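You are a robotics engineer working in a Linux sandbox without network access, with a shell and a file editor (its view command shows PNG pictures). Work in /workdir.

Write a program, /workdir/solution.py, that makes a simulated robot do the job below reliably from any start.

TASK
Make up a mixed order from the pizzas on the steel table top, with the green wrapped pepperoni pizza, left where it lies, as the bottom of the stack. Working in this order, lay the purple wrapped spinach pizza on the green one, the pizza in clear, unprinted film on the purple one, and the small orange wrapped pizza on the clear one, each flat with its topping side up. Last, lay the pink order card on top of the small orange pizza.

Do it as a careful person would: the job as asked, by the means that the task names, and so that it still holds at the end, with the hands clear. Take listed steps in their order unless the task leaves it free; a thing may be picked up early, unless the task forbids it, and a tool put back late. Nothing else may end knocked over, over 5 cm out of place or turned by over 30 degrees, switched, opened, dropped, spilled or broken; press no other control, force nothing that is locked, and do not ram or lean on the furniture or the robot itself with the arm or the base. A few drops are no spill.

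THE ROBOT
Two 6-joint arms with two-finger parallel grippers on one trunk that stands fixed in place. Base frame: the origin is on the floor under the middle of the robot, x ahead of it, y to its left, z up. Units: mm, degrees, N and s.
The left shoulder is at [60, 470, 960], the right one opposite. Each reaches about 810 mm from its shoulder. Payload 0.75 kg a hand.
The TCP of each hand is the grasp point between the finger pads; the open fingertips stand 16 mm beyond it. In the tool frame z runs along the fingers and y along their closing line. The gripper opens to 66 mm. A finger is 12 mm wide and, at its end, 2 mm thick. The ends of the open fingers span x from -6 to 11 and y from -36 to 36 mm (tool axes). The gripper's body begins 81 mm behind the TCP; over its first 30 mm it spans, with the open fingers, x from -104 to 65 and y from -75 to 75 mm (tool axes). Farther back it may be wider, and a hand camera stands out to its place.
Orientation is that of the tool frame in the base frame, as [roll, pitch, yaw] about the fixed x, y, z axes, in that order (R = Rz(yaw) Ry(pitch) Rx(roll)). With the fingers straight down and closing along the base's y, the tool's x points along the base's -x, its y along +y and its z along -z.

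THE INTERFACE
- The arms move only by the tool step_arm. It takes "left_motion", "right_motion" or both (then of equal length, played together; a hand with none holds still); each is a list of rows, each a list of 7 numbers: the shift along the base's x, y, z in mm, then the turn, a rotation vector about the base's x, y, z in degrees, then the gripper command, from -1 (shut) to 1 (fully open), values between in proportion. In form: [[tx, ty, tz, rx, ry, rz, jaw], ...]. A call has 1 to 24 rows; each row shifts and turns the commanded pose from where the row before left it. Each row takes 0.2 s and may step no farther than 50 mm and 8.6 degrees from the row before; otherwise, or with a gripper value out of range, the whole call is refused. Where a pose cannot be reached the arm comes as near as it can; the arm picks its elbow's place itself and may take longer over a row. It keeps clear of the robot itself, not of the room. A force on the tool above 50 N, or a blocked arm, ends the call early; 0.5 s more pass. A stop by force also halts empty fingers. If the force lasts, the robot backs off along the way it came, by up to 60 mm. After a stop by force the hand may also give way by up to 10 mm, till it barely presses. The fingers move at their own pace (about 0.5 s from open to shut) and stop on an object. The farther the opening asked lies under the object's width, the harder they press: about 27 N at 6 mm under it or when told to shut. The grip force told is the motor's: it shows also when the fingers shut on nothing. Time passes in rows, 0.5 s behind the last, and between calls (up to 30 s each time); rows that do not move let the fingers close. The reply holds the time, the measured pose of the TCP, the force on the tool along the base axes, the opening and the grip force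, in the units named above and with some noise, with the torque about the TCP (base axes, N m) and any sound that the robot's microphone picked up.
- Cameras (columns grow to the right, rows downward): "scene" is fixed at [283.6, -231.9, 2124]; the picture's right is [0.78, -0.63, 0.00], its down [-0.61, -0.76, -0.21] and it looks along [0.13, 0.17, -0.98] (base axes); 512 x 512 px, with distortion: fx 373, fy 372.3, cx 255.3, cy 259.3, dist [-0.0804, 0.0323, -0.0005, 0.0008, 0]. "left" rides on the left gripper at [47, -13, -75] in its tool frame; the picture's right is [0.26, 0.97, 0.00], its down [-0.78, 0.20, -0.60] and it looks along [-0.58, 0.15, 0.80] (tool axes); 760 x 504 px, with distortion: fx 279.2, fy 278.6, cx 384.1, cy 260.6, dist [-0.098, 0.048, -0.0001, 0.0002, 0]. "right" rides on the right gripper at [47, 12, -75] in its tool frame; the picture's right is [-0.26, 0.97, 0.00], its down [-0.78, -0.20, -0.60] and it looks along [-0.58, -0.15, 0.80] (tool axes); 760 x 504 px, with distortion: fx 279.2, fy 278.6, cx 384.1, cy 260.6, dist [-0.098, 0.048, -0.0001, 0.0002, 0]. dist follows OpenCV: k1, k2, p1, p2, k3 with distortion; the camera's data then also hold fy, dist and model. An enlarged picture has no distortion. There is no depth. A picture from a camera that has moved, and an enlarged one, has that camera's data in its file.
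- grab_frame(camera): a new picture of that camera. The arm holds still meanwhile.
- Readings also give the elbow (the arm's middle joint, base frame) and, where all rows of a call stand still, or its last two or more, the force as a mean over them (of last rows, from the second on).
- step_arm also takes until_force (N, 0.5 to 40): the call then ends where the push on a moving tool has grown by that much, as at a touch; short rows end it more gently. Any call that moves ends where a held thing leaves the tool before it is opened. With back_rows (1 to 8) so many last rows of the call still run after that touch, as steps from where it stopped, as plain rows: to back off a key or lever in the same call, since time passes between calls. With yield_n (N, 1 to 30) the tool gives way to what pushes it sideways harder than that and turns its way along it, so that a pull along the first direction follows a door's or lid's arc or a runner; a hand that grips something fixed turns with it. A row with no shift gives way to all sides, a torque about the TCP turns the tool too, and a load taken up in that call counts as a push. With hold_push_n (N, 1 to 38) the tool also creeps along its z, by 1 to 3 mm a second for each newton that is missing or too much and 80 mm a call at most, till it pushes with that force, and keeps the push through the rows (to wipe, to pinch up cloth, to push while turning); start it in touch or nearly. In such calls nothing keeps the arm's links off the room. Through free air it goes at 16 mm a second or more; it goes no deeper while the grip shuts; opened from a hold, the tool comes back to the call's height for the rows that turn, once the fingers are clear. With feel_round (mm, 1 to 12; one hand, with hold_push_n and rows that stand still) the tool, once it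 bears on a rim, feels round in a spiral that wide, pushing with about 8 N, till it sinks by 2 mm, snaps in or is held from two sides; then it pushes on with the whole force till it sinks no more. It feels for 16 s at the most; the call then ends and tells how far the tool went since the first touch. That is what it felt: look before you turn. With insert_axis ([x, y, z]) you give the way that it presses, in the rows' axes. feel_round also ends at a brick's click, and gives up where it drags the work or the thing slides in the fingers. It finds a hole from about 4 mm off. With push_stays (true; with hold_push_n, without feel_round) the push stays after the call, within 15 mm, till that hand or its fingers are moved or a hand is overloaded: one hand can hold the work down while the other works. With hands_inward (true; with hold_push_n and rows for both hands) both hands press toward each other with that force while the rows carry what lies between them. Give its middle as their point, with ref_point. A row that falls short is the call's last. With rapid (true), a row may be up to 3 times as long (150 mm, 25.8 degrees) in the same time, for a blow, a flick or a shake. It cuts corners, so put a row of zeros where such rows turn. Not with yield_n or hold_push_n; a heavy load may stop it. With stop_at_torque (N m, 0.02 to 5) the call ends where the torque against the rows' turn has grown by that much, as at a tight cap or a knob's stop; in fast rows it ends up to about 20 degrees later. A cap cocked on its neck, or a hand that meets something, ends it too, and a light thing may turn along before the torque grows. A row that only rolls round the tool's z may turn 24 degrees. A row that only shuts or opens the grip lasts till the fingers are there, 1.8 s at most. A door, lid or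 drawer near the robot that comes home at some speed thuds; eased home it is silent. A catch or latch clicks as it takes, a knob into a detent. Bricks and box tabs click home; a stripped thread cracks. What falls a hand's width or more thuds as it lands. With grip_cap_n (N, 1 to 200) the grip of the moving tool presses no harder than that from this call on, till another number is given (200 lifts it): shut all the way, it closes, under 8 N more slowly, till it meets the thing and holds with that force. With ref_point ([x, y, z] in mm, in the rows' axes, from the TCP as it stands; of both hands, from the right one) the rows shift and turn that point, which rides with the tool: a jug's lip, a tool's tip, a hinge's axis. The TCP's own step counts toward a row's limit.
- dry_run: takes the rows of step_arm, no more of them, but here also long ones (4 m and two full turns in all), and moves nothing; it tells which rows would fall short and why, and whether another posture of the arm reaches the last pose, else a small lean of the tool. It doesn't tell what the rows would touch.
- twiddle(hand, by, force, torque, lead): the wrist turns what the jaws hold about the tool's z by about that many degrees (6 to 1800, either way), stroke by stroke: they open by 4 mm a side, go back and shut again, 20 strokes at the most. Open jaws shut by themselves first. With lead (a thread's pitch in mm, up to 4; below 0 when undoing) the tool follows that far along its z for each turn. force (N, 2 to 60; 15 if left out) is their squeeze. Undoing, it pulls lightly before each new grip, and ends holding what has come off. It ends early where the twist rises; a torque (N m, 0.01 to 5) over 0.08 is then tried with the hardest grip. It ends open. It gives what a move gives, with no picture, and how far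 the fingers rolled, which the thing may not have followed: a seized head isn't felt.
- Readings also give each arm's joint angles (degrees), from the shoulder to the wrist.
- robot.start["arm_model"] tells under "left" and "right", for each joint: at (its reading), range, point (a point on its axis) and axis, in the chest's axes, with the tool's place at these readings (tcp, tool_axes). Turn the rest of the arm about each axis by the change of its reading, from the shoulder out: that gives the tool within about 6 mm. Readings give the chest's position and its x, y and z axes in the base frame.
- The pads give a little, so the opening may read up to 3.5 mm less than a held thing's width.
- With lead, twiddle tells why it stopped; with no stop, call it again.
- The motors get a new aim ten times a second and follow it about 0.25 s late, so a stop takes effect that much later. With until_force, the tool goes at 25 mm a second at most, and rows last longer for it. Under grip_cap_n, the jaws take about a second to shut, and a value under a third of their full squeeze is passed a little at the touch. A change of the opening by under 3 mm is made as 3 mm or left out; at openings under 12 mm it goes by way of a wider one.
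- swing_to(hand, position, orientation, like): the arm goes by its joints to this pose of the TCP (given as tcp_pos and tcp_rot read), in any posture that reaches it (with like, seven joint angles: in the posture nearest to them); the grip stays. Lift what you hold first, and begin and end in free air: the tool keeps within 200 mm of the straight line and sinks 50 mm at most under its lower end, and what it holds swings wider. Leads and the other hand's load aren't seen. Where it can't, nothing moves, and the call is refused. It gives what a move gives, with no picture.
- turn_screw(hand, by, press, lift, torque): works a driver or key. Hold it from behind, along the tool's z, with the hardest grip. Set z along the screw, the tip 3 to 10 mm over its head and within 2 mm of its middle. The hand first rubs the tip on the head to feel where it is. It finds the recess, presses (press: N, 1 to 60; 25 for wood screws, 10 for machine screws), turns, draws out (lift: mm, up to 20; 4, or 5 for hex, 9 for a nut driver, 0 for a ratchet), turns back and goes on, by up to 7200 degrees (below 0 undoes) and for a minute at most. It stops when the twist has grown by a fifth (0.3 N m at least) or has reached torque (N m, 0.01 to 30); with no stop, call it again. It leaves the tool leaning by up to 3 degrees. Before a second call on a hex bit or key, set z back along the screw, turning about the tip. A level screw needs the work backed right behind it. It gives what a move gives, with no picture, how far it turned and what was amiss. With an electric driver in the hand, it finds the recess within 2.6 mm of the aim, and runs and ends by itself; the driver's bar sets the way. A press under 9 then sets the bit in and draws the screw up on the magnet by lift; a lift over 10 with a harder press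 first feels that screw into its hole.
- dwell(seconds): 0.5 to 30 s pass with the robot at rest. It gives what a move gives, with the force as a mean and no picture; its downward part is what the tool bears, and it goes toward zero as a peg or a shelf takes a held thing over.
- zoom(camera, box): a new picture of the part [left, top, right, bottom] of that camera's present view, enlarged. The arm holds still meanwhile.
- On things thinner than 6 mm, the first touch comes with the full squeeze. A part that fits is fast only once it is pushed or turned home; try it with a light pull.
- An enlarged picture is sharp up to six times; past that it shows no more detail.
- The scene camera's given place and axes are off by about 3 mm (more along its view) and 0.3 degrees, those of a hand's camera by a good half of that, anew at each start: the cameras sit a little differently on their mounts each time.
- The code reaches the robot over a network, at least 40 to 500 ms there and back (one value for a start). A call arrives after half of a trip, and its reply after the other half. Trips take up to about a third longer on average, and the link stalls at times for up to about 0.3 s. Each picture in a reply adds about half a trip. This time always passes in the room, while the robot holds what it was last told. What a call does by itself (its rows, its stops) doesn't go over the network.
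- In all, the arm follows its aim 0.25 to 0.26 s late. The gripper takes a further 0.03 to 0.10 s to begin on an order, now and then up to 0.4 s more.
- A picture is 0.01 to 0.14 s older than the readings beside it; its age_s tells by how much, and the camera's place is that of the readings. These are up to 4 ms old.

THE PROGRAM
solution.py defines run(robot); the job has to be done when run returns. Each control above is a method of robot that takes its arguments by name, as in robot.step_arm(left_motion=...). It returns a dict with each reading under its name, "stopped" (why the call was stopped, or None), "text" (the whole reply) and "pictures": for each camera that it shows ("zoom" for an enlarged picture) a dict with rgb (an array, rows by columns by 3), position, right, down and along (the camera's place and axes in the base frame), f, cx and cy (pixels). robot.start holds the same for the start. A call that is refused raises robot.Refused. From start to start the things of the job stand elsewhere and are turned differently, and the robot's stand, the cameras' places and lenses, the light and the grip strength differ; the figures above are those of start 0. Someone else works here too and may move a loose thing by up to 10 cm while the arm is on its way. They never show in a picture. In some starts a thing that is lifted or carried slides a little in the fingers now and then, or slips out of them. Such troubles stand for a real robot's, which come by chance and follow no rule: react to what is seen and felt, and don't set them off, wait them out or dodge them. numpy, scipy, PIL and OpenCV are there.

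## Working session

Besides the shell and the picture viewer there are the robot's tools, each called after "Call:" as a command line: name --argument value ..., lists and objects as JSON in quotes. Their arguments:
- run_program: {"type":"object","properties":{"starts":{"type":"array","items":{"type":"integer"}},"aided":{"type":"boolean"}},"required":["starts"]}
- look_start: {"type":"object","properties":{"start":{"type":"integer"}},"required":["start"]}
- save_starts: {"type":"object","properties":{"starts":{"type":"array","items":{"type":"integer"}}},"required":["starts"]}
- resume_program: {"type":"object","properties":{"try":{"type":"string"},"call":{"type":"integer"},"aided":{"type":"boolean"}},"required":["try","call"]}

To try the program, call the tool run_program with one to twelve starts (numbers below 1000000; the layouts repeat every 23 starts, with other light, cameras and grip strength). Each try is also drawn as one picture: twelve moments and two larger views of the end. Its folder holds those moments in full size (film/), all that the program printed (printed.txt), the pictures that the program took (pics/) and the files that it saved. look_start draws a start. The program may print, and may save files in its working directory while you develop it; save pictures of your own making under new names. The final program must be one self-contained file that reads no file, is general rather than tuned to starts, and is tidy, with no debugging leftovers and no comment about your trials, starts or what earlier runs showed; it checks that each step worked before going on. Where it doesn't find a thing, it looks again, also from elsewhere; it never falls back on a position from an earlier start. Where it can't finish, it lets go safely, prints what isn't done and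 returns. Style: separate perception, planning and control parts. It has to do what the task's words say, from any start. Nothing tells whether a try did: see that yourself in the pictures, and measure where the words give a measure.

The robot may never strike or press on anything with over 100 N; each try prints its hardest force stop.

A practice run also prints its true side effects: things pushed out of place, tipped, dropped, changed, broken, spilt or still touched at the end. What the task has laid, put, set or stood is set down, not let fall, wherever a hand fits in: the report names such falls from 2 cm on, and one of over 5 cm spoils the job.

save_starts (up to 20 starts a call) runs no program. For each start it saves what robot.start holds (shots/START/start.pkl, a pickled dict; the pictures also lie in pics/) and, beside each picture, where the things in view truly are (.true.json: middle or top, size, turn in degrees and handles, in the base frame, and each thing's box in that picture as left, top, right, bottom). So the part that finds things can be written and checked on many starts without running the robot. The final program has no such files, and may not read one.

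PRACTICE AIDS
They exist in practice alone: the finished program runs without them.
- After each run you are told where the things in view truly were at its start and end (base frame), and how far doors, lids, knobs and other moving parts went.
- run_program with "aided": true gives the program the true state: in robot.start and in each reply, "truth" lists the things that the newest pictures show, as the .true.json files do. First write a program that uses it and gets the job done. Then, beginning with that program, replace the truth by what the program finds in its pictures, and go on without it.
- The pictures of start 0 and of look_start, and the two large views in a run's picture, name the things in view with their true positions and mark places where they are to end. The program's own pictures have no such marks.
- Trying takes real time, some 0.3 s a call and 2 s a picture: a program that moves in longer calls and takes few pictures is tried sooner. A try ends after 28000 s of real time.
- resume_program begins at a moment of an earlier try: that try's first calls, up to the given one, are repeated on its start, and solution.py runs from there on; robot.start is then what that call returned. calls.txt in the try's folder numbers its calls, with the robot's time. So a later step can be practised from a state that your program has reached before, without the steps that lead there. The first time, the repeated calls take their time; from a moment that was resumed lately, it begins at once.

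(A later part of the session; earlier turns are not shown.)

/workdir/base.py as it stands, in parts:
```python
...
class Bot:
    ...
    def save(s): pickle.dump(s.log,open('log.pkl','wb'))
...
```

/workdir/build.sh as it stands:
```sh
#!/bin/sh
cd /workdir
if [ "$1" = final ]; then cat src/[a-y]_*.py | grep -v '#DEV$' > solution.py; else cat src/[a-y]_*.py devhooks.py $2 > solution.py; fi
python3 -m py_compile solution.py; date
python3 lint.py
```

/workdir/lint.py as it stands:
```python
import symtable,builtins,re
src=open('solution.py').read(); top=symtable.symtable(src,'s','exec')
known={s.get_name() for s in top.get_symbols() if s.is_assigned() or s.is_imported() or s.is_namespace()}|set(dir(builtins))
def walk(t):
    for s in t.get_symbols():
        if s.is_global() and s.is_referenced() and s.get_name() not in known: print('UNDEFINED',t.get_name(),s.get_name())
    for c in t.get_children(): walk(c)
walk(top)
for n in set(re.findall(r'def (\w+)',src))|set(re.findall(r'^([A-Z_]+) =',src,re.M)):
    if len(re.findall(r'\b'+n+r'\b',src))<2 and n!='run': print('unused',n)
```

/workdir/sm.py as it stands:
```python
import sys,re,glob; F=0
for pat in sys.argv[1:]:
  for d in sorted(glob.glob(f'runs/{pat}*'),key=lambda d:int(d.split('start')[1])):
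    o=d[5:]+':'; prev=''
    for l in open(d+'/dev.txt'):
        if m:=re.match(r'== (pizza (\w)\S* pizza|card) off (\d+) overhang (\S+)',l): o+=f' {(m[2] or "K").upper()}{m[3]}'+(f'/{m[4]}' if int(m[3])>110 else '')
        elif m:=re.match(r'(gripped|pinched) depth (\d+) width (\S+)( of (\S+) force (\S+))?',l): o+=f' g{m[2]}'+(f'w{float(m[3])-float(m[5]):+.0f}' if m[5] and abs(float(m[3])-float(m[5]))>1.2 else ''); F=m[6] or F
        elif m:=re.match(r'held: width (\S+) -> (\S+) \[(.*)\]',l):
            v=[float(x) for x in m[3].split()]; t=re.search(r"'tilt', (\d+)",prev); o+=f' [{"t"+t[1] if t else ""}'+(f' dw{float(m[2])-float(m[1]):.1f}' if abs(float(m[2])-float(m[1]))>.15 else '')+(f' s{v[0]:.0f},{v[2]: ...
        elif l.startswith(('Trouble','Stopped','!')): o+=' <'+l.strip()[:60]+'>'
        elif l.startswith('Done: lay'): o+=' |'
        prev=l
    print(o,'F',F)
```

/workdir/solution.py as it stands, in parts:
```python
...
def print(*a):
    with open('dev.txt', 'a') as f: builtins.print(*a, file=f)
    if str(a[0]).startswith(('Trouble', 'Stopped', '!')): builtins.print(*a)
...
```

Call:
run_program --starts '[32,35,47,52,76,23,48,20]' --aided true

```text
start 32: the program ran to its end; ended at 453 s after 367 calls; force stops 0; side effects: none; picture: runs/037_start32/film.png
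truly, at the start (base frame, mm): wrapped pizza middle [685.0, 213.0, 912.0], turned 174.0 degrees; wrapped pizza middle [659.0, -69.0, 912.0], turned 174.0 degrees; clear-wrapped pizza middle [724.0, 520.0, 909.0], turned 170.0 degrees; small wrapped pizza middle [615.0, -355.0, 913.0], turned 174.0 degrees; order card middle [559.0, -513.0, 903.0], turned -96.0 degrees
truly, at the end (base frame, mm): wrapped pizza middle [660.0, -69.0, 931.0], turned 151.0 degrees; wrapped pizza middle [660.0, -70.0, 912.0], turned 174.0 degrees; clear-wrapped pizza middle [656.0, -66.0, 949.0], turned 146.0 degrees; small wrapped pizza middle [657.0, -67.0, 966.0], turned -167.0 degrees; order card middle [662.0, -65.0, 977.0], turned -81.0 degrees; piece of crust middle [655.0, -649.0, 912.0]; scrap tub middle [653.0, -683.0, 942.0], turned -96.0 degrees; piece of crust middle [649.0, -716.0, 911.0]
! moved p 54
! moved c 66

start 35: the program ran to its end; ended at 568 s after 385 calls; force stops 1, the hardest at 66 N; side effects: none; picture: runs/037_start35/film.png
truly, at the start (base frame, mm): wrapped pizza middle [602.0, 173.0, 909.0], turned -86.0 degrees; wrapped pizza middle [598.0, -125.0, 909.0], turned -180.0 degrees; clear-wrapped pizza middle [609.0, 480.0, 907.0], turned -98.0 degrees; small wrapped pizza middle [590.0, -422.0, 910.0], turned -180.0 degrees; order card middle [550.0, -585.0, 901.0], turned -90.0 degrees
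truly, at the end (base frame, mm): wrapped pizza middle [602.0, -123.0, 929.0], turned -105.0 degrees; wrapped pizza middle [600.0, -125.0, 909.0], turned -180.0 degrees; clear-wrapped pizza middle [592.0, -120.0, 946.0], turned -115.0 degrees; small wrapped pizza middle [594.0, -124.0, 963.0], turned -159.0 degrees; order card middle [601.0, -123.0, 974.0], turned -82.0 degrees; piece of crust middle [660.0, -711.0, 909.0]; scrap tub middle [661.0, -745.0, 939.0], turned -90.0 degrees; piece of crust middle [661.0, -778.0, 909.0]
! moved p 62
Trouble: the left arm stopped: stopped in row 15 (left hand): the force on the tool passed its limit at 66 N (the readings are from after the stop); the commanded pose is now the measured one

start 47: the program ran to its end; ended at 494 s after 397 calls; force stops 0; side effects: none; picture: runs/037_start47/film.png
truly, at the start (base frame, mm): wrapped pizza middle [636.0, 156.0, 904.0], turned -178.0 degrees; wrapped pizza middle [635.0, -154.0, 904.0], turned -178.0 degrees; clear-wrapped pizza middle [553.0, 537.0, 902.0], turned -54.0 degrees; small wrapped pizza middle [633.0, -449.0, 906.0], turned -178.0 degrees; order card middle [581.0, -615.0, 895.0], turned -88.0 degrees
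truly, at the end (base frame, mm): wrapped pizza middle [632.0, -152.0, 927.0], turned 158.0 degrees; wrapped pizza middle [636.0, -154.0, 904.0], turned -178.0 degrees; clear-wrapped pizza middle [629.0, -151.0, 946.0], turned -66.0 degrees; small wrapped pizza middle [627.0, -153.0, 966.0], turned -159.0 degrees; order card middle [634.0, -149.0, 978.0], turned -86.0 degrees; piece of crust middle [701.0, -728.0, 903.0]; scrap tub middle [702.0, -762.0, 933.0], turned -88.0 degrees
! moved p 48
! moved c 129

start 52: the program ran to its end; ended at 503 s after 371 calls; force stops 0; side effects: none; picture: runs/037_start52/film.png
truly, at the start (base frame, mm): wrapped pizza middle [615.0, 185.0, 904.0], turned 176.0 degrees; wrapped pizza middle [592.0, -119.0, 904.0], turned 176.0 degrees; clear-wrapped pizza middle [585.0, 488.0, 902.0], turned 176.0 degrees; small wrapped pizza middle [566.0, -418.0, 905.0], turned 176.0 degrees; order card middle [503.0, -569.0, 895.0], turned -94.0 degrees
truly, at the end (base frame, mm): wrapped pizza middle [592.0, -118.0, 925.0], turned 156.0 degrees; wrapped pizza middle [592.0, -119.0, 904.0], turned 176.0 degrees; clear-wrapped pizza middle [589.0, -119.0, 944.0], turned 158.0 degrees; small wrapped pizza middle [589.0, -120.0, 963.0], turned -168.0 degrees; order card middle [596.0, -117.0, 975.0], turned -82.0 degrees; piece of crust middle [603.0, -703.0, 904.0]; scrap tub middle [601.0, -736.0, 934.0], turned -94.0 degrees; piece of crust middle [599.0, -770.0, 903.0]
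! moved p 66
! moved c 149

start 76: the program ran to its end; ended at 542 s after 345 calls; force stops 0; side effects: none; picture: runs/037_start76/film.png
truly, at the start (base frame, mm): wrapped pizza middle [716.0, 224.0, 902.0], turned 179.0 degrees; wrapped pizza middle [697.0, -86.0, 902.0], turned 179.0 degrees; clear-wrapped pizza middle [652.0, 526.0, 899.0], turned 179.0 degrees; small wrapped pizza middle [677.0, -380.0, 903.0], turned 179.0 degrees; order card middle [620.0, -534.0, 893.0], turned -91.0 degrees
truly, at the end (base frame, mm): wrapped pizza middle [699.0, -88.0, 924.0], turned 162.0 degrees; wrapped pizza middle [699.0, -86.0, 902.0], turned 179.0 degrees; clear-wrapped pizza middle [695.0, -86.0, 944.0], turned 157.0 degrees; small wrapped pizza middle [694.0, -87.0, 963.0], turned -163.0 degrees; order card middle [681.0, -90.0, 975.0], turned -73.0 degrees; piece of crust middle [728.0, -663.0, 901.0]; scrap tub middle [727.0, -696.0, 931.0], turned -91.0 degrees; piece of crust middle [727.0, -730.0, 901.0]
! moved p 89
! moved c 121

start 23: the program ran to its end; ended at 405 s after 344 calls; force stops 0; side effects: none; picture: runs/037_start23/film.png
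truly, at the start (base frame, mm): wrapped pizza middle [595.0, 200.0, 907.0], turned 177.0 degrees; wrapped pizza middle [580.0, -104.0, 907.0], turned 177.0 degrees; clear-wrapped pizza middle [559.0, 502.0, 905.0], turned 177.0 degrees; small wrapped pizza middle [560.0, -404.0, 909.0], turned 177.0 degrees; order card middle [500.0, -556.0, 898.0], turned -93.0 degrees
truly, at the end (base frame, mm): wrapped pizza middle [583.0, -105.0, 929.0], turned 157.0 degrees; wrapped pizza middle [580.0, -104.0, 907.0], turned 177.0 degrees; clear-wrapped pizza middle [581.0, -105.0, 948.0], turned 158.0 degrees; small wrapped pizza middle [580.0, -104.0, 967.0], turned -155.0 degrees; order card middle [585.0, -101.0, 979.0], turned -79.0 degrees; piece of crust middle [604.0, -687.0, 907.0]; scrap tub middle [602.0, -721.0, 937.0], turned -93.0 degrees; piece of crust middle [601.0, -754.0, 906.0]
! moved p 95
! moved c 118

start 48: the program ran to its end; ended at 452 s after 382 calls; force stops 0; side effects: none; picture: runs/037_start48/film.png
truly, at the start (base frame, mm): wrapped pizza middle [625.0, 167.0, 905.0], turned 176.0 degrees; wrapped pizza middle [600.0, -107.0, 905.0], turned 176.0 degrees; clear-wrapped pizza middle [657.0, 479.0, 903.0], turned 78.0 degrees; small wrapped pizza middle [568.0, -403.0, 906.0], turned 176.0 degrees; order card middle [515.0, -561.0, 897.0], turned -94.0 degrees
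truly, at the end (base frame, mm): wrapped pizza middle [596.0, -104.0, 925.0], turned 159.0 degrees; wrapped pizza middle [600.0, -107.0, 905.0], turned 176.0 degrees; clear-wrapped pizza middle [593.0, -102.0, 942.0], turned 55.0 degrees; small wrapped pizza middle [595.0, -101.0, 959.0], turned -164.0 degrees; order card middle [599.0, -101.0, 970.0], turned -80.0 degrees; piece of crust middle [614.0, -696.0, 905.0]; scrap tub middle [612.0, -730.0, 935.0], turned -94.0 degrees; piece of crust middle [610.0, -763.0, 905.0]
! moved p 84
! moved c 46

start 20: the program ran to its end; ended at 477 s after 346 calls; force stops 0; side effects: none; picture: runs/037_start20/film.png
truly, at the start (base frame, mm): wrapped pizza middle [663.0, 253.0, 917.0], turned -176.0 degrees; wrapped pizza middle [673.0, -57.0, 917.0], turned -176.0 degrees; clear-wrapped pizza middle [572.0, 548.0, 914.0], turned -176.0 degrees; small wrapped pizza middle [680.0, -352.0, 918.0], turned -176.0 degrees; order card middle [638.0, -511.0, 908.0], turned -86.0 degrees
truly, at the end (base frame, mm): wrapped pizza middle [674.0, -55.0, 939.0], turned 166.0 degrees; wrapped pizza middle [673.0, -57.0, 917.0], turned -176.0 degrees; clear-wrapped pizza middle [677.0, -50.0, 959.0], turned 162.0 degrees; small wrapped pizza middle [671.0, -53.0, 978.0], turned -155.0 degrees; order card middle [654.0, -59.0, 990.0], turned -77.0 degrees; piece of crust middle [756.0, -629.0, 916.0]; scrap tub middle [759.0, -662.0, 946.0], turned -86.0 degrees
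! moved p 67
! moved c 145
```

```bash
cd /workdir && python3 sm.py 037; n=$(grep -n '^Trouble' runs/037_start35/dev.txt | head -1 | cut -d: -f1); sed -n "$((n-14)),$((n+12))p" runs/037_start35/dev.txt | cut -c1-330
```

```text
037_start20: <! moved p 67> P321/-25 P316/26 g19 P319/79 g68 [t2] [t2] P75 P2 | <! moved c 145> C623/-35 C614/28 g21 C613/77 g66 [t1] [t2 dw0.9 s-7,1] [t3 dw1.2] C75 C4 | O301/48 g41 O303/69 g59 [t2] [t2] O87 O1 | K466/24.3 g13 K465/29.5 g16 K17 | F 32.2
037_start23: <! moved p 95> P319/-37 P309/24 g17 P308/78 g66 [t2] [t2] P73 P2 | <! moved c 118> C601/-13 C597/24 g17 C597/76 g65 [t1] [t2] [t2] C79 C1 | O299/46 g39 O302/68 g57 [t1] [t1] O85 O2 | K459/10.5 K460/24.2 g16 K6 | F 32.9
037_start32: <! moved p 54> P287/-0 P286/5 P285/43 g36 P289/71 g61 [t2] [t3] P68 P1 | <! moved c 66> C597/-23 C594/-8 C592/47 g40 C591/69 g59 [t2] [t2] [t2] C73 C3 | O292/48 g41 O294/64 g52 [t2] [t2] O77 O1 | K457/9.7 K458/24.9 g16 K5 | F 33.0
037_start35: <! moved p 62> P305/-9 P304/-7 P304/-0 P301/18 P301/27 g20 P301/71 g60 [t4 dw1.2 s2,3] [t3 dw1.2 s1,6] P63 P3 | <Trouble: the left arm stopped: stopped in row 15 (left hand)> C605/2 C605/4 C605/26 g19 C604/67 g58 [t4 dw1.2] [t5 dw1.2 s-4,0] [t2 dw1.2] C70 C5 | O302/46 g39 O304/61 g51 [t2] [t2] O75 O4 | K466/21.8 g14 K7 | F 24.3
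037_start47: <! moved p 48> P315/-3 P315/-1 P315/14 P316/32 g25 P319/77 g68 [t3 dw0.8] [t3 dw1.0] P77 P5 | <! moved c 129> C704/-21 C703/-15 C701/9 C699/27 g20 C698/76 g66 [t4 dw1.1] [t4 dw1.1 s-20,-1] [t3 dw1.3 s-6,10] C68 C4 | O299/49 g42 O302/70 g59 [t4 dw0.8 s2,3] [t4 dw1.3 s0,14] O69 O1 | K467/15.2 K467/23.5 g16 K8 | F 25.9
037_start48: <! moved p 84> P288/-32 P280/13 P275/47 g40 P276/69 g59 [t3 dw0.7] [t4 dw1.1 s-12,2] P67 P6 | <! moved c 46> C586/-4 C583/16 C580/38 g31 C580/69 g58 [t3 dw0.8] [t4 dw0.8 s-3,0] [t3 dw1.2 s-3,-1] C70 C3 | O302/46 g39 O306/62 g51 [t2] [t0 dw0.2 s-2,8] O69 O2 | K468/10.1 K469/18.9 g12 K468/26.0 g16 K4 | F 25.9
037_start52: <! moved p 66> P312/-10 P310/3 P308/39 g32 P310/76 g65 [t3 dw1.1] [t2 dw1.3] P72 P1 | <! moved c 149> C620/-50 C618/-37 C611/33 g26 C609/75 g64 [t3 dw0.6] [t4 dw1.1 s-11,-1] [t2 dw1.1 s-4,5] C71 C4 | O300/44 g37 O300/68 g56 [t1 dw0.2] [t5 dw1.1 s2,6] O78 O1 | K458/11.0 K465/25.3 g16 K7 | F 28.5
037_start76: <! moved p 89> P327/-47 P309/26 g19 P310/77 g68 [t2] [t2 dw0.2 s-7,0] P77 P2 | <! moved c 121> C613/-15 C609/24 g17 C609/77 g66 [t2] [t2 dw0.6] [t1 dw0.6] C76 C3 | O293/48 g41 O296/69 g58 [t2] [t2] O85 O2 | K453/10.5 K457/25.2 g16 K13 | F 28.2
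held: width 19.1 -> 20.3 [1.1 0.4 6.2]
  290 l F [469. -71. 929.] err [-1.7 -2.6  1.5] q [ 66  50  76  62 -57  44] w 19.4 
down [467.7 -73.4 930.3] [('wrapp', [539.0, -104.0, 929.0], -107.0, 0), ('wrapp', [598.0, -125.0, 909.0], -180.0, 0)]
  299 l F [404. -48. 928.] err [-1.8 -0.3  1.3] q [ 72  44  91  63 -66  49] w 66.1 
seen purple pizza [ 540.2 -103.5  927.8] R 132.4 (1.0,) ('err', [1.2, 0.5, -1.2], 132.5, 'tilt', 0)
== pizza purple pizza off 63 overhang 113
  303 l T [398. -55. 928.] err [-1.5 -1.1  2. ] q [ 73  40  88  76 -57  38] w 0.0 
  307 l F [474. -81. 928.] err [-2.  -0.9 -1.7] q [ 66  49  71  78 -49  29] w 0.0 
  309 l T [398. -55. 928.] err [-0.8 -1.5  1.4] q [ 73  40  88  77 -56  38] w 0.0 
seen purple pizza [ 598.3 -121.2  927.8] R 132.4 (1.0,) ('err', [1.3, 0.8, -1.2], 132.5, 'tilt', 0)
== pizza purple pizza off 3 overhang 55
Done: lay the purple pizza on the green pizza.
seen purple pizza [ 598.1 -121.4  927.8] R 132.4 (1.0,) ('err', [1.1, 0.6, -1.2], 132.5, 'tilt', 0)
  316 l T [462. 480. 906.] err [-0.2 -0.3 -1.4] q [ -4   5 153  -1 -48  89] w 0.0 
Trouble: the left arm stopped: stopped in row 15 (left hand): the force on the tool passed its limit at 66 N (the readings are from after the stop); the commanded pose is now the measured one
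trouble [513.8 478.7 895.8] [('wrapp', [597.0, -122.0, 929.0], -105.0, 0), ('wrapp', [600.0, -125.0, 909.0], -180.0, 0), ('clear', [640.0, 481.0, 907.0], -98.0, 0), ('small', [590.0, -422.0, 910.0], -180.0, 1), ('order', [550.0, -585.0, 901.0], -90.0, 1), ('piece', [660.0, -711.0, 909.0], None, None), ('scrap', [661.0, -745.0, 9
: [-98.8, -439.2, 1218.9]
left joints allow a turn about the tool's z of: [260.0, -80.0]
chest position: [-0.2, -0.1, 959.8]
chest axes: [[1.0, -0.0002, 0.0002], [0.0002, 1.0, 0.0], [-0.0002, 0.0, 1.0]]
stops so far: 1, the hardest at 66 N
stopped in row 15 (left hand): the force on the tool passed its limit at 66 N (the readings are from after the stop); the commanded pose is now the measured one
  322 l F [514. 479. 896.] err [ 0.  -0.8 -0. ] q [ -3  12 142   0 -42  89] w 0.0 {'left_mean force': [-5.08, 1.56, -1.33], 'right_mean force': [3.23, -2.22, -4.66], 'stops so far': '1, the hardest at 66 N'}
  323 l F [514. 478. 916.] err [ 1.  -0.3  7.8] q [ -3   6 141   0 -37  89] w 0.0 {'stops so far': '1, the hardest at 66 N'}
  326 l F [435. 477. 947.] err [0.8 2.2 7.4] q [ -4 -13 156  -3 -33  91] w 13.9 {'stops so far': '1, the hardest at 66 N'}
  328 l F [ 436.  479. 1024.] err [1.3 2.3 6.9] q [ -5 -27 148 -15 -13 103] w 13.9 {'stops so far': '1, the hardest at 66 N'}
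  329 l s [ 381.  528. 1099.] err [ 2.6 -0.5 -6.6] q [-12 -43 157   1 -24  89] w 13.9 {'stops so far': '1, the hardest at 66 N'}
```

```bash
cd /workdir && ./build.sh final && cp solution.py final_038.py && awk 'length>118' solution.py | wc -l; grep -nE 'dev_|DBG|LOG|pickle|open\(|truth|SABOT' solution.py; grep -n 'print(' solution.py; wc -l solution.py; python3 -c "print([s%23 for s in (529,553,577,603,627,651,675,699,725,749,773,797,821,846,870,894,918)])"
```

```text
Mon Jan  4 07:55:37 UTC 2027
0
1539:                print(f"Trouble: {trouble}")
1557:            print(f"Done: {steps.pop(0)[0]}.")
1560:        print(f"Stopped, as {trouble}. Not done: {'; '.join(name for name, _ in steps)}.")
1560 solution.py
[0, 1, 2, 5, 6, 7, 8, 9, 12, 13, 14, 15, 16, 18, 19, 20, 21]
```

Call:
run_program --starts '[529,553,577,603,627,651,675,699,725,749,773,797]'

```text
start 529: the program ran to its end; ended at 388 s after 223 calls; force stops 0; side effects: none; picture: runs/038_start529/film.png
truly, at the start (base frame, mm): wrapped pizza middle [595.0, 200.0, 907.0], turned 177.0 degrees; wrapped pizza middle [580.0, -104.0, 907.0], turned 177.0 degrees; clear-wrapped pizza middle [559.0, 502.0, 905.0], turned 177.0 degrees; small wrapped pizza middle [560.0, -404.0, 909.0], turned 177.0 degrees; order card middle [500.0, -556.0, 898.0], turned -93.0 degrees
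truly, at the end (base frame, mm): wrapped pizza middle [578.0, -104.0, 929.0], turned 158.0 degrees; wrapped pizza middle [580.0, -104.0, 907.0], turned 177.0 degrees; clear-wrapped pizza middle [576.0, -100.0, 948.0], turned 167.0 degrees; small wrapped pizza middle [575.0, -98.0, 967.0], turned -155.0 degrees; order card middle [580.0, -95.0, 979.0], turned -79.0 degrees; piece of crust middle [604.0, -687.0, 907.0]; scrap tub middle [602.0, -721.0, 937.0], turned -93.0 degrees; piece of crust middle [601.0, -754.0, 906.0]
Done: find the pizzas and the table.
Done: lay the purple pizza on the green pizza.
Done: lay the clear-wrapped pizza on the purple pizza.
Done: lay the orange pizza on the clear-wrapped pizza.
Done: lay the order card on the orange pizza.

start 553: the program ran to its end; ended at 351 s after 226 calls; force stops 0; side effects: none; picture: runs/038_start553/film.png
truly, at the start (base frame, mm): wrapped pizza middle [636.0, 156.0, 904.0], turned -178.0 degrees; wrapped pizza middle [635.0, -154.0, 904.0], turned -178.0 degrees; clear-wrapped pizza middle [553.0, 537.0, 902.0], turned -54.0 degrees; small wrapped pizza middle [633.0, -450.0, 906.0], turned -178.0 degrees; order card middle [581.0, -615.0, 895.0], turned -88.0 degrees
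truly, at the end (base frame, mm): wrapped pizza middle [634.0, -153.0, 927.0], turned 162.0 degrees; wrapped pizza middle [635.0, -154.0, 904.0], turned -178.0 degrees; clear-wrapped pizza middle [630.0, -152.0, 946.0], turned -57.0 degrees; small wrapped pizza middle [631.0, -152.0, 966.0], turned -156.0 degrees; order card middle [638.0, -148.0, 978.0], turned -86.0 degrees; piece of crust middle [700.0, -728.0, 903.0]; scrap tub middle [702.0, -762.0, 933.0], turned -88.0 degrees
Done: find the pizzas and the table.
Done: lay the purple pizza on the green pizza.
Done: lay the clear-wrapped pizza on the purple pizza.
Done: lay the orange pizza on the clear-wrapped pizza.
Done: lay the order card on the orange pizza.

start 577: the program ran to its end; ended at 321 s after 238 calls; force stops 0; side effects: none; picture: runs/038_start577/film.png
truly, at the start (base frame, mm): wrapped pizza middle [625.0, 167.0, 905.0], turned 176.0 degrees; wrapped pizza middle [600.0, -107.0, 905.0], turned 176.0 degrees; clear-wrapped pizza middle [657.0, 479.0, 903.0], turned 78.0 degrees; small wrapped pizza middle [568.0, -403.0, 906.0], turned 176.0 degrees; order card middle [515.0, -561.0, 897.0], turned -94.0 degrees
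truly, at the end (base frame, mm): wrapped pizza middle [599.0, -106.0, 925.0], turned 155.0 degrees; wrapped pizza middle [601.0, -107.0, 905.0], turned 176.0 degrees; clear-wrapped pizza middle [595.0, -106.0, 942.0], turned 57.0 degrees; small wrapped pizza middle [595.0, -103.0, 959.0], turned -163.0 degrees; order card middle [571.0, -106.0, 970.0], turned -83.0 degrees; piece of crust middle [614.0, -696.0, 905.0]; scrap tub middle [612.0, -730.0, 935.0], turned -94.0 degrees; piece of crust middle [610.0, -763.0, 905.0]
Done: find the pizzas and the table.
Done: lay the purple pizza on the green pizza.
Done: lay the clear-wrapped pizza on the purple pizza.
Done: lay the orange pizza on the clear-wrapped pizza.
Done: lay the order card on the orange pizza.

start 603: the program ran to its end; ended at 432 s after 238 calls; force stops 0; side effects: none; picture: runs/038_start603/film.png
truly, at the start (base frame, mm): wrapped pizza middle [617.0, 259.0, 919.0], turned -176.0 degrees; wrapped pizza middle [638.0, -40.0, 919.0], turned -176.0 degrees; clear-wrapped pizza middle [596.0, 582.0, 917.0], turned 2.0 degrees; small wrapped pizza middle [653.0, -344.0, 920.0], turned -176.0 degrees; order card middle [610.0, -503.0, 910.0], turned -86.0 degrees
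truly, at the end (base frame, mm): wrapped pizza middle [638.0, -40.0, 941.0], turned 163.0 degrees; wrapped pizza middle [638.0, -40.0, 919.0], turned -176.0 degrees; clear-wrapped pizza middle [638.0, -39.0, 960.0], turned -16.0 degrees; small wrapped pizza middle [639.0, -39.0, 979.0], turned -157.0 degrees; order card middle [625.0, -40.0, 992.0], turned -79.0 degrees; piece of crust middle [729.0, -621.0, 918.0]; scrap tub middle [731.0, -655.0, 948.0], turned -86.0 degrees; piece of crust middle [734.0, -688.0, 918.0]
Done: find the pizzas and the table.
Done: lay the purple pizza on the green pizza.
Done: lay the clear-wrapped pizza on the purple pizza.
Done: lay the orange pizza on the clear-wrapped pizza.
Done: lay the order card on the orange pizza.

start 627: the program ran to its end; ended at 433 s after 225 calls; force stops 0; side effects: none; picture: runs/038_start627/film.png
truly, at the start (base frame, mm): wrapped pizza middle [615.0, 185.0, 904.0], turned 176.0 degrees; wrapped pizza middle [592.0, -119.0, 904.0], turned 176.0 degrees; clear-wrapped pizza middle [585.0, 488.0, 902.0], turned 176.0 degrees; small wrapped pizza middle [566.0, -418.0, 905.0], turned 176.0 degrees; order card middle [503.0, -569.0, 895.0], turned -94.0 degrees
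truly, at the end (base frame, mm): wrapped pizza middle [591.0, -119.0, 925.0], turned 155.0 degrees; wrapped pizza middle [592.0, -119.0, 904.0], turned 176.0 degrees; clear-wrapped pizza middle [590.0, -115.0, 944.0], turned 156.0 degrees; small wrapped pizza middle [590.0, -123.0, 963.0], turned -170.0 degrees; order card middle [573.0, -118.0, 975.0], turned -79.0 degrees; piece of crust middle [603.0, -703.0, 904.0]; scrap tub middle [601.0, -736.0, 934.0], turned -94.0 degrees; piece of crust middle [599.0, -770.0, 903.0]
Done: find the pizzas and the table.
Done: lay the purple pizza on the green pizza.
Done: lay the clear-wrapped pizza on the purple pizza.
Done: lay the orange pizza on the clear-wrapped pizza.
Done: lay the order card on the orange pizza.

start 651: the program ran to its end; ended at 355 s after 223 calls; force stops 0; side effects: none; picture: runs/038_start651/film.png
truly, at the start (base frame, mm): wrapped pizza middle [716.0, 224.0, 902.0], turned 179.0 degrees; wrapped pizza middle [697.0, -86.0, 902.0], turned 179.0 degrees; clear-wrapped pizza middle [652.0, 526.0, 899.0], turned 179.0 degrees; small wrapped pizza middle [677.0, -380.0, 903.0], turned 179.0 degrees; order card middle [620.0, -534.0, 893.0], turned -91.0 degrees
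truly, at the end (base frame, mm): wrapped pizza middle [696.0, -85.0, 924.0], turned 158.0 degrees; wrapped pizza middle [698.0, -86.0, 902.0], turned 179.0 degrees; clear-wrapped pizza middle [697.0, -85.0, 944.0], turned 160.0 degrees; small wrapped pizza middle [700.0, -87.0, 963.0], turned -165.0 degrees; order card middle [687.0, -88.0, 975.0], turned -79.0 degrees; piece of crust middle [728.0, -663.0, 901.0]; scrap tub middle [727.0, -696.0, 931.0], turned -91.0 degrees; piece of crust middle [727.0, -730.0, 901.0]
Done: find the pizzas and the table.
Done: lay the purple pizza on the green pizza.
Done: lay the clear-wrapped pizza on the purple pizza.
Done: lay the orange pizza on the clear-wrapped pizza.
Done: lay the order card on the orange pizza.

start 675: the program ran to its end; ended at 337 s after 220 calls; force stops 0; side effects: none; picture: runs/038_start675/film.png
truly, at the start (base frame, mm): wrapped pizza middle [621.0, 159.0, 905.0], turned -179.0 degrees; wrapped pizza middle [625.0, -146.0, 905.0], turned -179.0 degrees; clear-wrapped pizza middle [566.0, 458.0, 903.0], turned -179.0 degrees; small wrapped pizza middle [624.0, -446.0, 907.0], turned -179.0 degrees; order card middle [573.0, -602.0, 896.0], turned -89.0 degrees
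truly, at the end (base frame, mm): wrapped pizza middle [625.0, -144.0, 927.0], turned 164.0 degrees; wrapped pizza middle [625.0, -146.0, 905.0], turned -179.0 degrees; clear-wrapped pizza middle [625.0, -143.0, 946.0], turned 163.0 degrees; small wrapped pizza middle [623.0, -142.0, 964.0], turned -158.0 degrees; order card middle [631.0, -144.0, 976.0], turned -86.0 degrees; scrap tub middle [686.0, -760.0, 935.0], turned -89.0 degrees
Done: find the pizzas and the table.
Done: lay the purple pizza on the green pizza.
Done: lay the clear-wrapped pizza on the purple pizza.
Done: lay the orange pizza on the clear-wrapped pizza.
Done: lay the order card on the orange pizza.

start 699: the program ran to its end; ended at 426 s after 235 calls; force stops 0; side effects: none; picture: runs/038_start699/film.png
truly, at the start (base frame, mm): wrapped pizza middle [685.0, 213.0, 912.0], turned 174.0 degrees; wrapped pizza middle [659.0, -69.0, 912.0], turned 174.0 degrees; clear-wrapped pizza middle [724.0, 520.0, 909.0], turned 170.0 degrees; small wrapped pizza middle [615.0, -355.0, 913.0], turned 174.0 degrees; order card middle [559.0, -513.0, 903.0], turned -96.0 degrees
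truly, at the end (base frame, mm): wrapped pizza middle [663.0, -67.0, 931.0], turned 153.0 degrees; wrapped pizza middle [659.0, -69.0, 912.0], turned 174.0 degrees; clear-wrapped pizza middle [659.0, -63.0, 949.0], turned 148.0 degrees; small wrapped pizza middle [658.0, -65.0, 966.0], turned -167.0 degrees; order card middle [664.0, -65.0, 977.0], turned -80.0 degrees; scrap tub middle [653.0, -683.0, 942.0], turned -96.0 degrees; piece of crust middle [655.0, -649.0, 912.0]; piece of crust middle [649.0, -716.0, 911.0]
Done: find the pizzas and the table.
Done: lay the purple pizza on the green pizza.
Done: lay the clear-wrapped pizza on the purple pizza.
Done: lay the orange pizza on the clear-wrapped pizza.
Done: lay the order card on the orange pizza.

start 725: the program ran to its end; ended at 353 s after 259 calls; force stops 0; side effects: none; picture: runs/038_start725/film.png
truly, at the start (base frame, mm): wrapped pizza middle [602.0, 173.0, 909.0], turned -86.0 degrees; wrapped pizza middle [598.0, -125.0, 909.0], turned -180.0 degrees; clear-wrapped pizza middle [609.0, 480.0, 907.0], turned -98.0 degrees; small wrapped pizza middle [590.0, -422.0, 910.0], turned -180.0 degrees; order card middle [550.0, -585.0, 901.0], turned -90.0 degrees
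truly, at the end (base frame, mm): wrapped pizza middle [598.0, -123.0, 929.0], turned -105.0 degrees; wrapped pizza middle [598.0, -125.0, 909.0], turned -180.0 degrees; clear-wrapped pizza middle [595.0, -124.0, 946.0], turned -119.0 degrees; small wrapped pizza middle [595.0, -122.0, 963.0], turned -159.0 degrees; order card middle [596.0, -119.0, 974.0], turned -83.0 degrees; scrap tub middle [661.0, -745.0, 939.0], turned -90.0 degrees; piece of crust middle [661.0, -778.0, 909.0]
Done: find the pizzas and the table.
Done: lay the purple pizza on the green pizza.
Done: lay the clear-wrapped pizza on the purple pizza.
Done: lay the orange pizza on the clear-wrapped pizza.
Done: lay the order card on the orange pizza.

start 749: the program ran to its end; ended at 333 s after 218 calls; force stops 0; side effects: none; picture: runs/038_start749/film.png
truly, at the start (base frame, mm): wrapped pizza middle [632.0, 116.0, 903.0], turned -178.0 degrees; wrapped pizza middle [646.0, -167.0, 903.0], turned -178.0 degrees; clear-wrapped pizza middle [575.0, 439.0, 901.0], turned -178.0 degrees; small wrapped pizza middle [643.0, -456.0, 904.0], turned -178.0 degrees; order card middle [610.0, -620.0, 895.0], turned -88.0 degrees
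truly, at the end (base frame, mm): wrapped pizza middle [646.0, -166.0, 923.0], turned 159.0 degrees; wrapped pizza middle [646.0, -167.0, 903.0], turned -178.0 degrees; clear-wrapped pizza middle [645.0, -164.0, 940.0], turned 164.0 degrees; small wrapped pizza middle [645.0, -164.0, 958.0], turned -158.0 degrees; order card middle [646.0, -165.0, 969.0], turned -87.0 degrees; piece of crust middle [724.0, -742.0, 903.0]
Done: find the pizzas and the table.
Done: lay the purple pizza on the green pizza.
Done: lay the clear-wrapped pizza on the purple pizza.
Done: lay the orange pizza on the clear-wrapped pizza.
Done: lay the order card on the orange pizza.

start 773: the program ran to its end; ended at 367 s after 260 calls; force stops 0; side effects: none; picture: runs/038_start773/film.png
truly, at the start (base frame, mm): wrapped pizza middle [651.0, 182.0, 915.0], turned -100.0 degrees; wrapped pizza middle [613.0, -146.0, 915.0], turned 175.0 degrees; clear-wrapped pizza middle [689.0, 462.0, 913.0], turned -167.0 degrees; small wrapped pizza middle [572.0, -432.0, 916.0], turned 175.0 degrees; order card middle [517.0, -590.0, 907.0], turned -95.0 degrees
truly, at the end (base frame, mm): wrapped pizza middle [611.0, -145.0, 935.0], turned -122.0 degrees; wrapped pizza middle [613.0, -146.0, 915.0], turned 175.0 degrees; clear-wrapped pizza middle [610.0, -145.0, 952.0], turned 171.0 degrees; small wrapped pizza middle [608.0, -146.0, 969.0], turned -166.0 degrees; order card middle [617.0, -145.0, 980.0], turned -85.0 degrees; piece of crust middle [615.0, -726.0, 915.0]; scrap tub middle [612.0, -760.0, 945.0], turned -95.0 degrees; piece of crust middle [610.0, -793.0, 915.0]
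Done: find the pizzas and the table.
Done: lay the purple pizza on the green pizza.
Done: lay the clear-wrapped pizza on the purple pizza.
Done: lay the orange pizza on the clear-wrapped pizza.
Done: lay the order card on the orange pizza.

start 797: the program ran to its end; ended at 362 s after 240 calls; force stops 0; side effects: none; picture: runs/038_start797/film.png
truly, at the start (base frame, mm): wrapped pizza middle [597.0, 253.0, 911.0], turned -177.0 degrees; wrapped pizza middle [614.0, -40.0, 911.0], turned -86.0 degrees; clear-wrapped pizza middle [604.0, 587.0, 909.0], turned 113.0 degrees; small wrapped pizza middle [613.0, -319.0, 912.0], turned -177.0 degrees; order card middle [581.0, -484.0, 903.0], turned -87.0 degrees
truly, at the end (base frame, mm): wrapped pizza middle [616.0, -39.0, 931.0], turned 164.0 degrees; wrapped pizza middle [615.0, -40.0, 911.0], turned -86.0 degrees; clear-wrapped pizza middle [617.0, -37.0, 948.0], turned 94.0 degrees; small wrapped pizza middle [616.0, -38.0, 966.0], turned -156.0 degrees; order card middle [621.0, -36.0, 977.0], turned -77.0 degrees; piece of crust middle [697.0, -604.0, 911.0]; scrap tub middle [699.0, -638.0, 941.0], turned -87.0 degrees; piece of crust middle [701.0, -671.0, 911.0]
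Done: find the pizzas and the table.
Done: lay the purple pizza on the green pizza.
Done: lay the clear-wrapped pizza on the purple pizza.
Done: lay the orange pizza on the clear-wrapped pizza.
Done: lay the order card on the orange pizza.
```

Call:
run_program --starts '[821,846,870,894,918]'

```text
start 821: the program ran to its end; ended at 335 s after 240 calls; force stops 0; side effects: none; picture: runs/039_start821/film.png
truly, at the start (base frame, mm): wrapped pizza middle [657.0, 239.0, 919.0], turned 179.0 degrees; wrapped pizza middle [649.0, -36.0, 919.0], turned 179.0 degrees; clear-wrapped pizza middle [665.0, 575.0, 916.0], turned 93.0 degrees; small wrapped pizza middle [634.0, -333.0, 920.0], turned 179.0 degrees; order card middle [590.0, -495.0, 911.0], turned -91.0 degrees
truly, at the end (base frame, mm): wrapped pizza middle [650.0, -37.0, 938.0], turned 159.0 degrees; wrapped pizza middle [649.0, -36.0, 919.0], turned 179.0 degrees; clear-wrapped pizza middle [649.0, -32.0, 955.0], turned 74.0 degrees; small wrapped pizza middle [647.0, -36.0, 972.0], turned -164.0 degrees; order card middle [650.0, -34.0, 983.0], turned -70.0 degrees; piece of crust middle [698.0, -623.0, 919.0]; scrap tub middle [697.0, -657.0, 949.0], turned -91.0 degrees; piece of crust middle [697.0, -690.0, 918.0]
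Done: find the pizzas and the table.
Done: lay the purple pizza on the green pizza.
Done: lay the clear-wrapped pizza on the purple pizza.
Done: lay the orange pizza on the clear-wrapped pizza.
Done: lay the order card on the orange pizza.

start 846: the program ran to its end; ended at 352 s after 228 calls; force stops 0; side effects: none; picture: runs/039_start846/film.png
truly, at the start (base frame, mm): wrapped pizza middle [601.0, 258.0, 919.0], turned -177.0 degrees; wrapped pizza middle [617.0, -41.0, 919.0], turned -177.0 degrees; clear-wrapped pizza middle [523.0, 606.0, 916.0], turned 60.0 degrees; small wrapped pizza middle [626.0, -346.0, 920.0], turned -177.0 degrees; order card middle [581.0, -504.0, 910.0], turned -87.0 degrees
truly, at the end (base frame, mm): wrapped pizza middle [617.0, -42.0, 941.0], turned 163.0 degrees; wrapped pizza middle [617.0, -41.0, 919.0], turned -177.0 degrees; clear-wrapped pizza middle [614.0, -38.0, 960.0], turned 48.0 degrees; small wrapped pizza middle [615.0, -37.0, 979.0], turned -156.0 degrees; order card middle [623.0, -32.0, 992.0], turned -78.0 degrees; piece of crust middle [697.0, -624.0, 918.0]; scrap tub middle [699.0, -658.0, 948.0], turned -87.0 degrees; piece of crust middle [701.0, -691.0, 918.0]
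Done: find the pizzas and the table.
Done: lay the purple pizza on the green pizza.
Done: lay the clear-wrapped pizza on the purple pizza.
Done: lay the orange pizza on the clear-wrapped pizza.
Done: lay the order card on the orange pizza.

start 870: the program ran to its end; ended at 329 s after 227 calls; force stops 0; side effects: none; picture: runs/039_start870/film.png
truly, at the start (base frame, mm): wrapped pizza middle [622.0, 141.0, 920.0], turned -89.0 degrees; wrapped pizza middle [620.0, -161.0, 920.0], turned 90.0 degrees; clear-wrapped pizza middle [532.0, 486.0, 917.0], turned -16.0 degrees; small wrapped pizza middle [594.0, -475.0, 921.0], turned -180.0 degrees; order card middle [542.0, -630.0, 911.0], turned -90.0 degrees
truly, at the end (base frame, mm): wrapped pizza middle [619.0, -160.0, 942.0], turned -108.0 degrees; wrapped pizza middle [620.0, -161.0, 920.0], turned 90.0 degrees; clear-wrapped pizza middle [617.0, -159.0, 961.0], turned -18.0 degrees; small wrapped pizza middle [619.0, -160.0, 981.0], turned -161.0 degrees; order card middle [624.0, -157.0, 993.0], turned -86.0 degrees; piece of crust middle [653.0, -756.0, 919.0]; scrap tub middle [654.0, -789.0, 949.0], turned -90.0 degrees
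Done: find the pizzas and the table.
Done: lay the purple pizza on the green pizza.
Done: lay the clear-wrapped pizza on the purple pizza.
Done: lay the orange pizza on the clear-wrapped pizza.
Done: lay the order card on the orange pizza.

start 894: the program ran to its end; ended at 382 s after 244 calls; force stops 0; side effects: none; picture: runs/039_start894/film.png
truly, at the start (base frame, mm): wrapped pizza middle [663.0, 253.0, 917.0], turned -176.0 degrees; wrapped pizza middle [673.0, -57.0, 917.0], turned -176.0 degrees; clear-wrapped pizza middle [572.0, 548.0, 914.0], turned -176.0 degrees; small wrapped pizza middle [680.0, -352.0, 918.0], turned -176.0 degrees; order card middle [638.0, -510.0, 908.0], turned -86.0 degrees
truly, at the end (base frame, mm): wrapped pizza middle [674.0, -58.0, 939.0], turned 165.0 degrees; wrapped pizza middle [673.0, -57.0, 917.0], turned -176.0 degrees; clear-wrapped pizza middle [672.0, -57.0, 959.0], turned 166.0 degrees; small wrapped pizza middle [676.0, -59.0, 978.0], turned -158.0 degrees; order card middle [643.0, -61.0, 990.0], turned -81.0 degrees; piece of crust middle [756.0, -629.0, 916.0]; scrap tub middle [759.0, -662.0, 946.0], turned -86.0 degrees
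Done: find the pizzas and the table.
Done: lay the purple pizza on the green pizza.
Trouble: the clear-wrapped pizza has slid in the fingers
Done: lay the clear-wrapped pizza on the purple pizza.
Done: lay the orange pizza on the clear-wrapped pizza.
Done: lay the order card on the orange pizza.

start 918: the program ran to its end; ended at 318 s after 227 calls; force stops 0; side effects: none; picture: runs/039_start918/film.png
truly, at the start (base frame, mm): wrapped pizza middle [585.0, 200.0, 907.0], turned -5.0 degrees; wrapped pizza middle [571.0, -97.0, 907.0], turned 179.0 degrees; clear-wrapped pizza middle [554.0, 568.0, 905.0], turned 72.0 degrees; small wrapped pizza middle [561.0, -401.0, 908.0], turned 179.0 degrees; order card middle [506.0, -556.0, 898.0], turned -91.0 degrees
truly, at the end (base frame, mm): wrapped pizza middle [575.0, -96.0, 929.0], turned -26.0 degrees; wrapped pizza middle [573.0, -97.0, 907.0], turned 179.0 degrees; clear-wrapped pizza middle [573.0, -92.0, 948.0], turned 63.0 degrees; small wrapped pizza middle [567.0, -92.0, 968.0], turned -152.0 degrees; order card middle [572.0, -90.0, 980.0], turned -79.0 degrees; piece of crust middle [614.0, -683.0, 906.0]; scrap tub middle [614.0, -717.0, 936.0], turned -91.0 degrees; piece of crust middle [614.0, -750.0, 906.0]
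Done: find the pizzas and the table.
Done: lay the purple pizza on the green pizza.
Done: lay the clear-wrapped pizza on the purple pizza.
Done: lay the orange pizza on the clear-wrapped pizza.
Done: lay the order card on the orange pizza.
```

Call:
run_program --starts '[3,4,10,11,17,22]'

```text
start 3: the simulator could not run this start; take another

start 4: the simulator could not run this start; take another

start 10: the simulator could not run this start; take another

start 11: the simulator could not run this start; take another

start 17: the simulator could not run this start; take another

start 22: the simulator could not run this start; take another
```

```bash
cd /workdir && ls runs/038_start529 runs/038_start529/film; ls runs/038_start529/pics | tail -4; python3 -c "
from PIL import Image
print(Image.open('runs/038_start529/film.png').size)"
```

```text
runs/038_start529:
calls.txt
film
film.png
pics
printed.txt
solution.py

runs/038_start529/film:
00_0s.png
01_13s.png
02_28s.png
03_66s.png
04_96s.png
05_118s.png
06_123s.png
07_158s.png
08_203s.png
09_272s.png
10_338s.png
11_388s.png
255_scene.json
255_scene.png
256_zoom.json
256_zoom.png
(1280, 1000)
```

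```bash
cd /workdir && python3 - <<'E'
from PIL import Image, ImageDraw
import glob
ds=sorted(glob.glob('runs/03[89]_start*'),key=lambda d:int(d.split('start')[1]))
ds=[d for d in ds if glob.glob(d+'/film/*_zoom.png')]
W=320; M=Image.new('RGB',(W*6,W*3))
for i,d in enumerate(ds):
    f=sorted(glob.glob(d+'/film/*_zoom.png'))[-1]
    im=Image.open(f).convert('RGB').resize((W,W)); ImageDraw.Draw(im).text((4,4),d.split('start')[1],fill='yellow')
    M.paste(im,(W*(i%6),W*(i//6)))
M.save('pics/ends_039.png'); print(len(ds))
E
cmp solution.py final_038.py && cmp solution.py runs/039_start894/solution.py && echo same; grep -n '' runs/039_start894/calls.txt | sed -n 88,150p | cut -c1-150
```

```text
0
same
88:88 127.0 s step_arm
89:89 128.1 s step_arm
90:90 129.3 s step_arm
91:91 130.4 s step_arm
92:92 133.2 s step_arm
93:93 134.3 s step_arm
94:94 135.4 s step_arm
95:95 136.6 s step_arm
96:96 137.7 s step_arm
97:97 139.2 s step_arm
98:98 139.5 s zoom
99:99 139.9 s zoom
100:100 141.3 s step_arm
101:101 141.5 s zoom
102:102 145.3 s step_arm
103:103 146.4 s step_arm
104:104 147.6 s step_arm
105:105 148.7 s step_arm
106:106 150.2 s step_arm
107:107 150.5 s zoom
108:108 150.9 s zoom
109:109 156.3 s step_arm
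110:110 156.5 s zoom
111:111 159.5 s step_arm
112:112 161.0 s step_arm
113:113 162.3 s step_arm
114:114 163.4 s step_arm
115:115 164.6 s step_arm
116:116 167.1 s step_arm
117:117 167.3 s zoom
118:118 168.9 s step_arm
119:119 170.2 s step_arm
120:120 174.8 s step_arm
121:121 177.2 s step_arm
122:122 177.4 s zoom
123:123 177.8 s zoom
124:124 178.3 s zoom
125:125 179.9 s step_arm
126:126 185.6 s step_arm
127:127 188.9 s step_arm
128:128 189.1 s zoom
129:129 192.0 s step_arm
130:130 193.2 s step_arm
131:131 194.3 s step_arm
132:132 195.4 s step_arm
133:133 197.0 s step_arm
134:134 197.2 s zoom
135:135 198.3 s step_arm
136:136 199.4 s step_arm
137:137 200.9 s step_arm
138:138 202.0 s step_arm
139:139 203.2 s step_arm
140:140 204.3 s step_arm
141:141 205.5 s step_arm
142:142 207.4 s step_arm
143:143 209.6 s step_arm
144:144 211.1 s swing_to
145:145 212.2 s step_arm
146:146 212.4 s zoom
147:147 212.9 s zoom
148:148 216.0 s step_arm
149:149 216.2 s zoom
150:150 219.1 s step_arm
```

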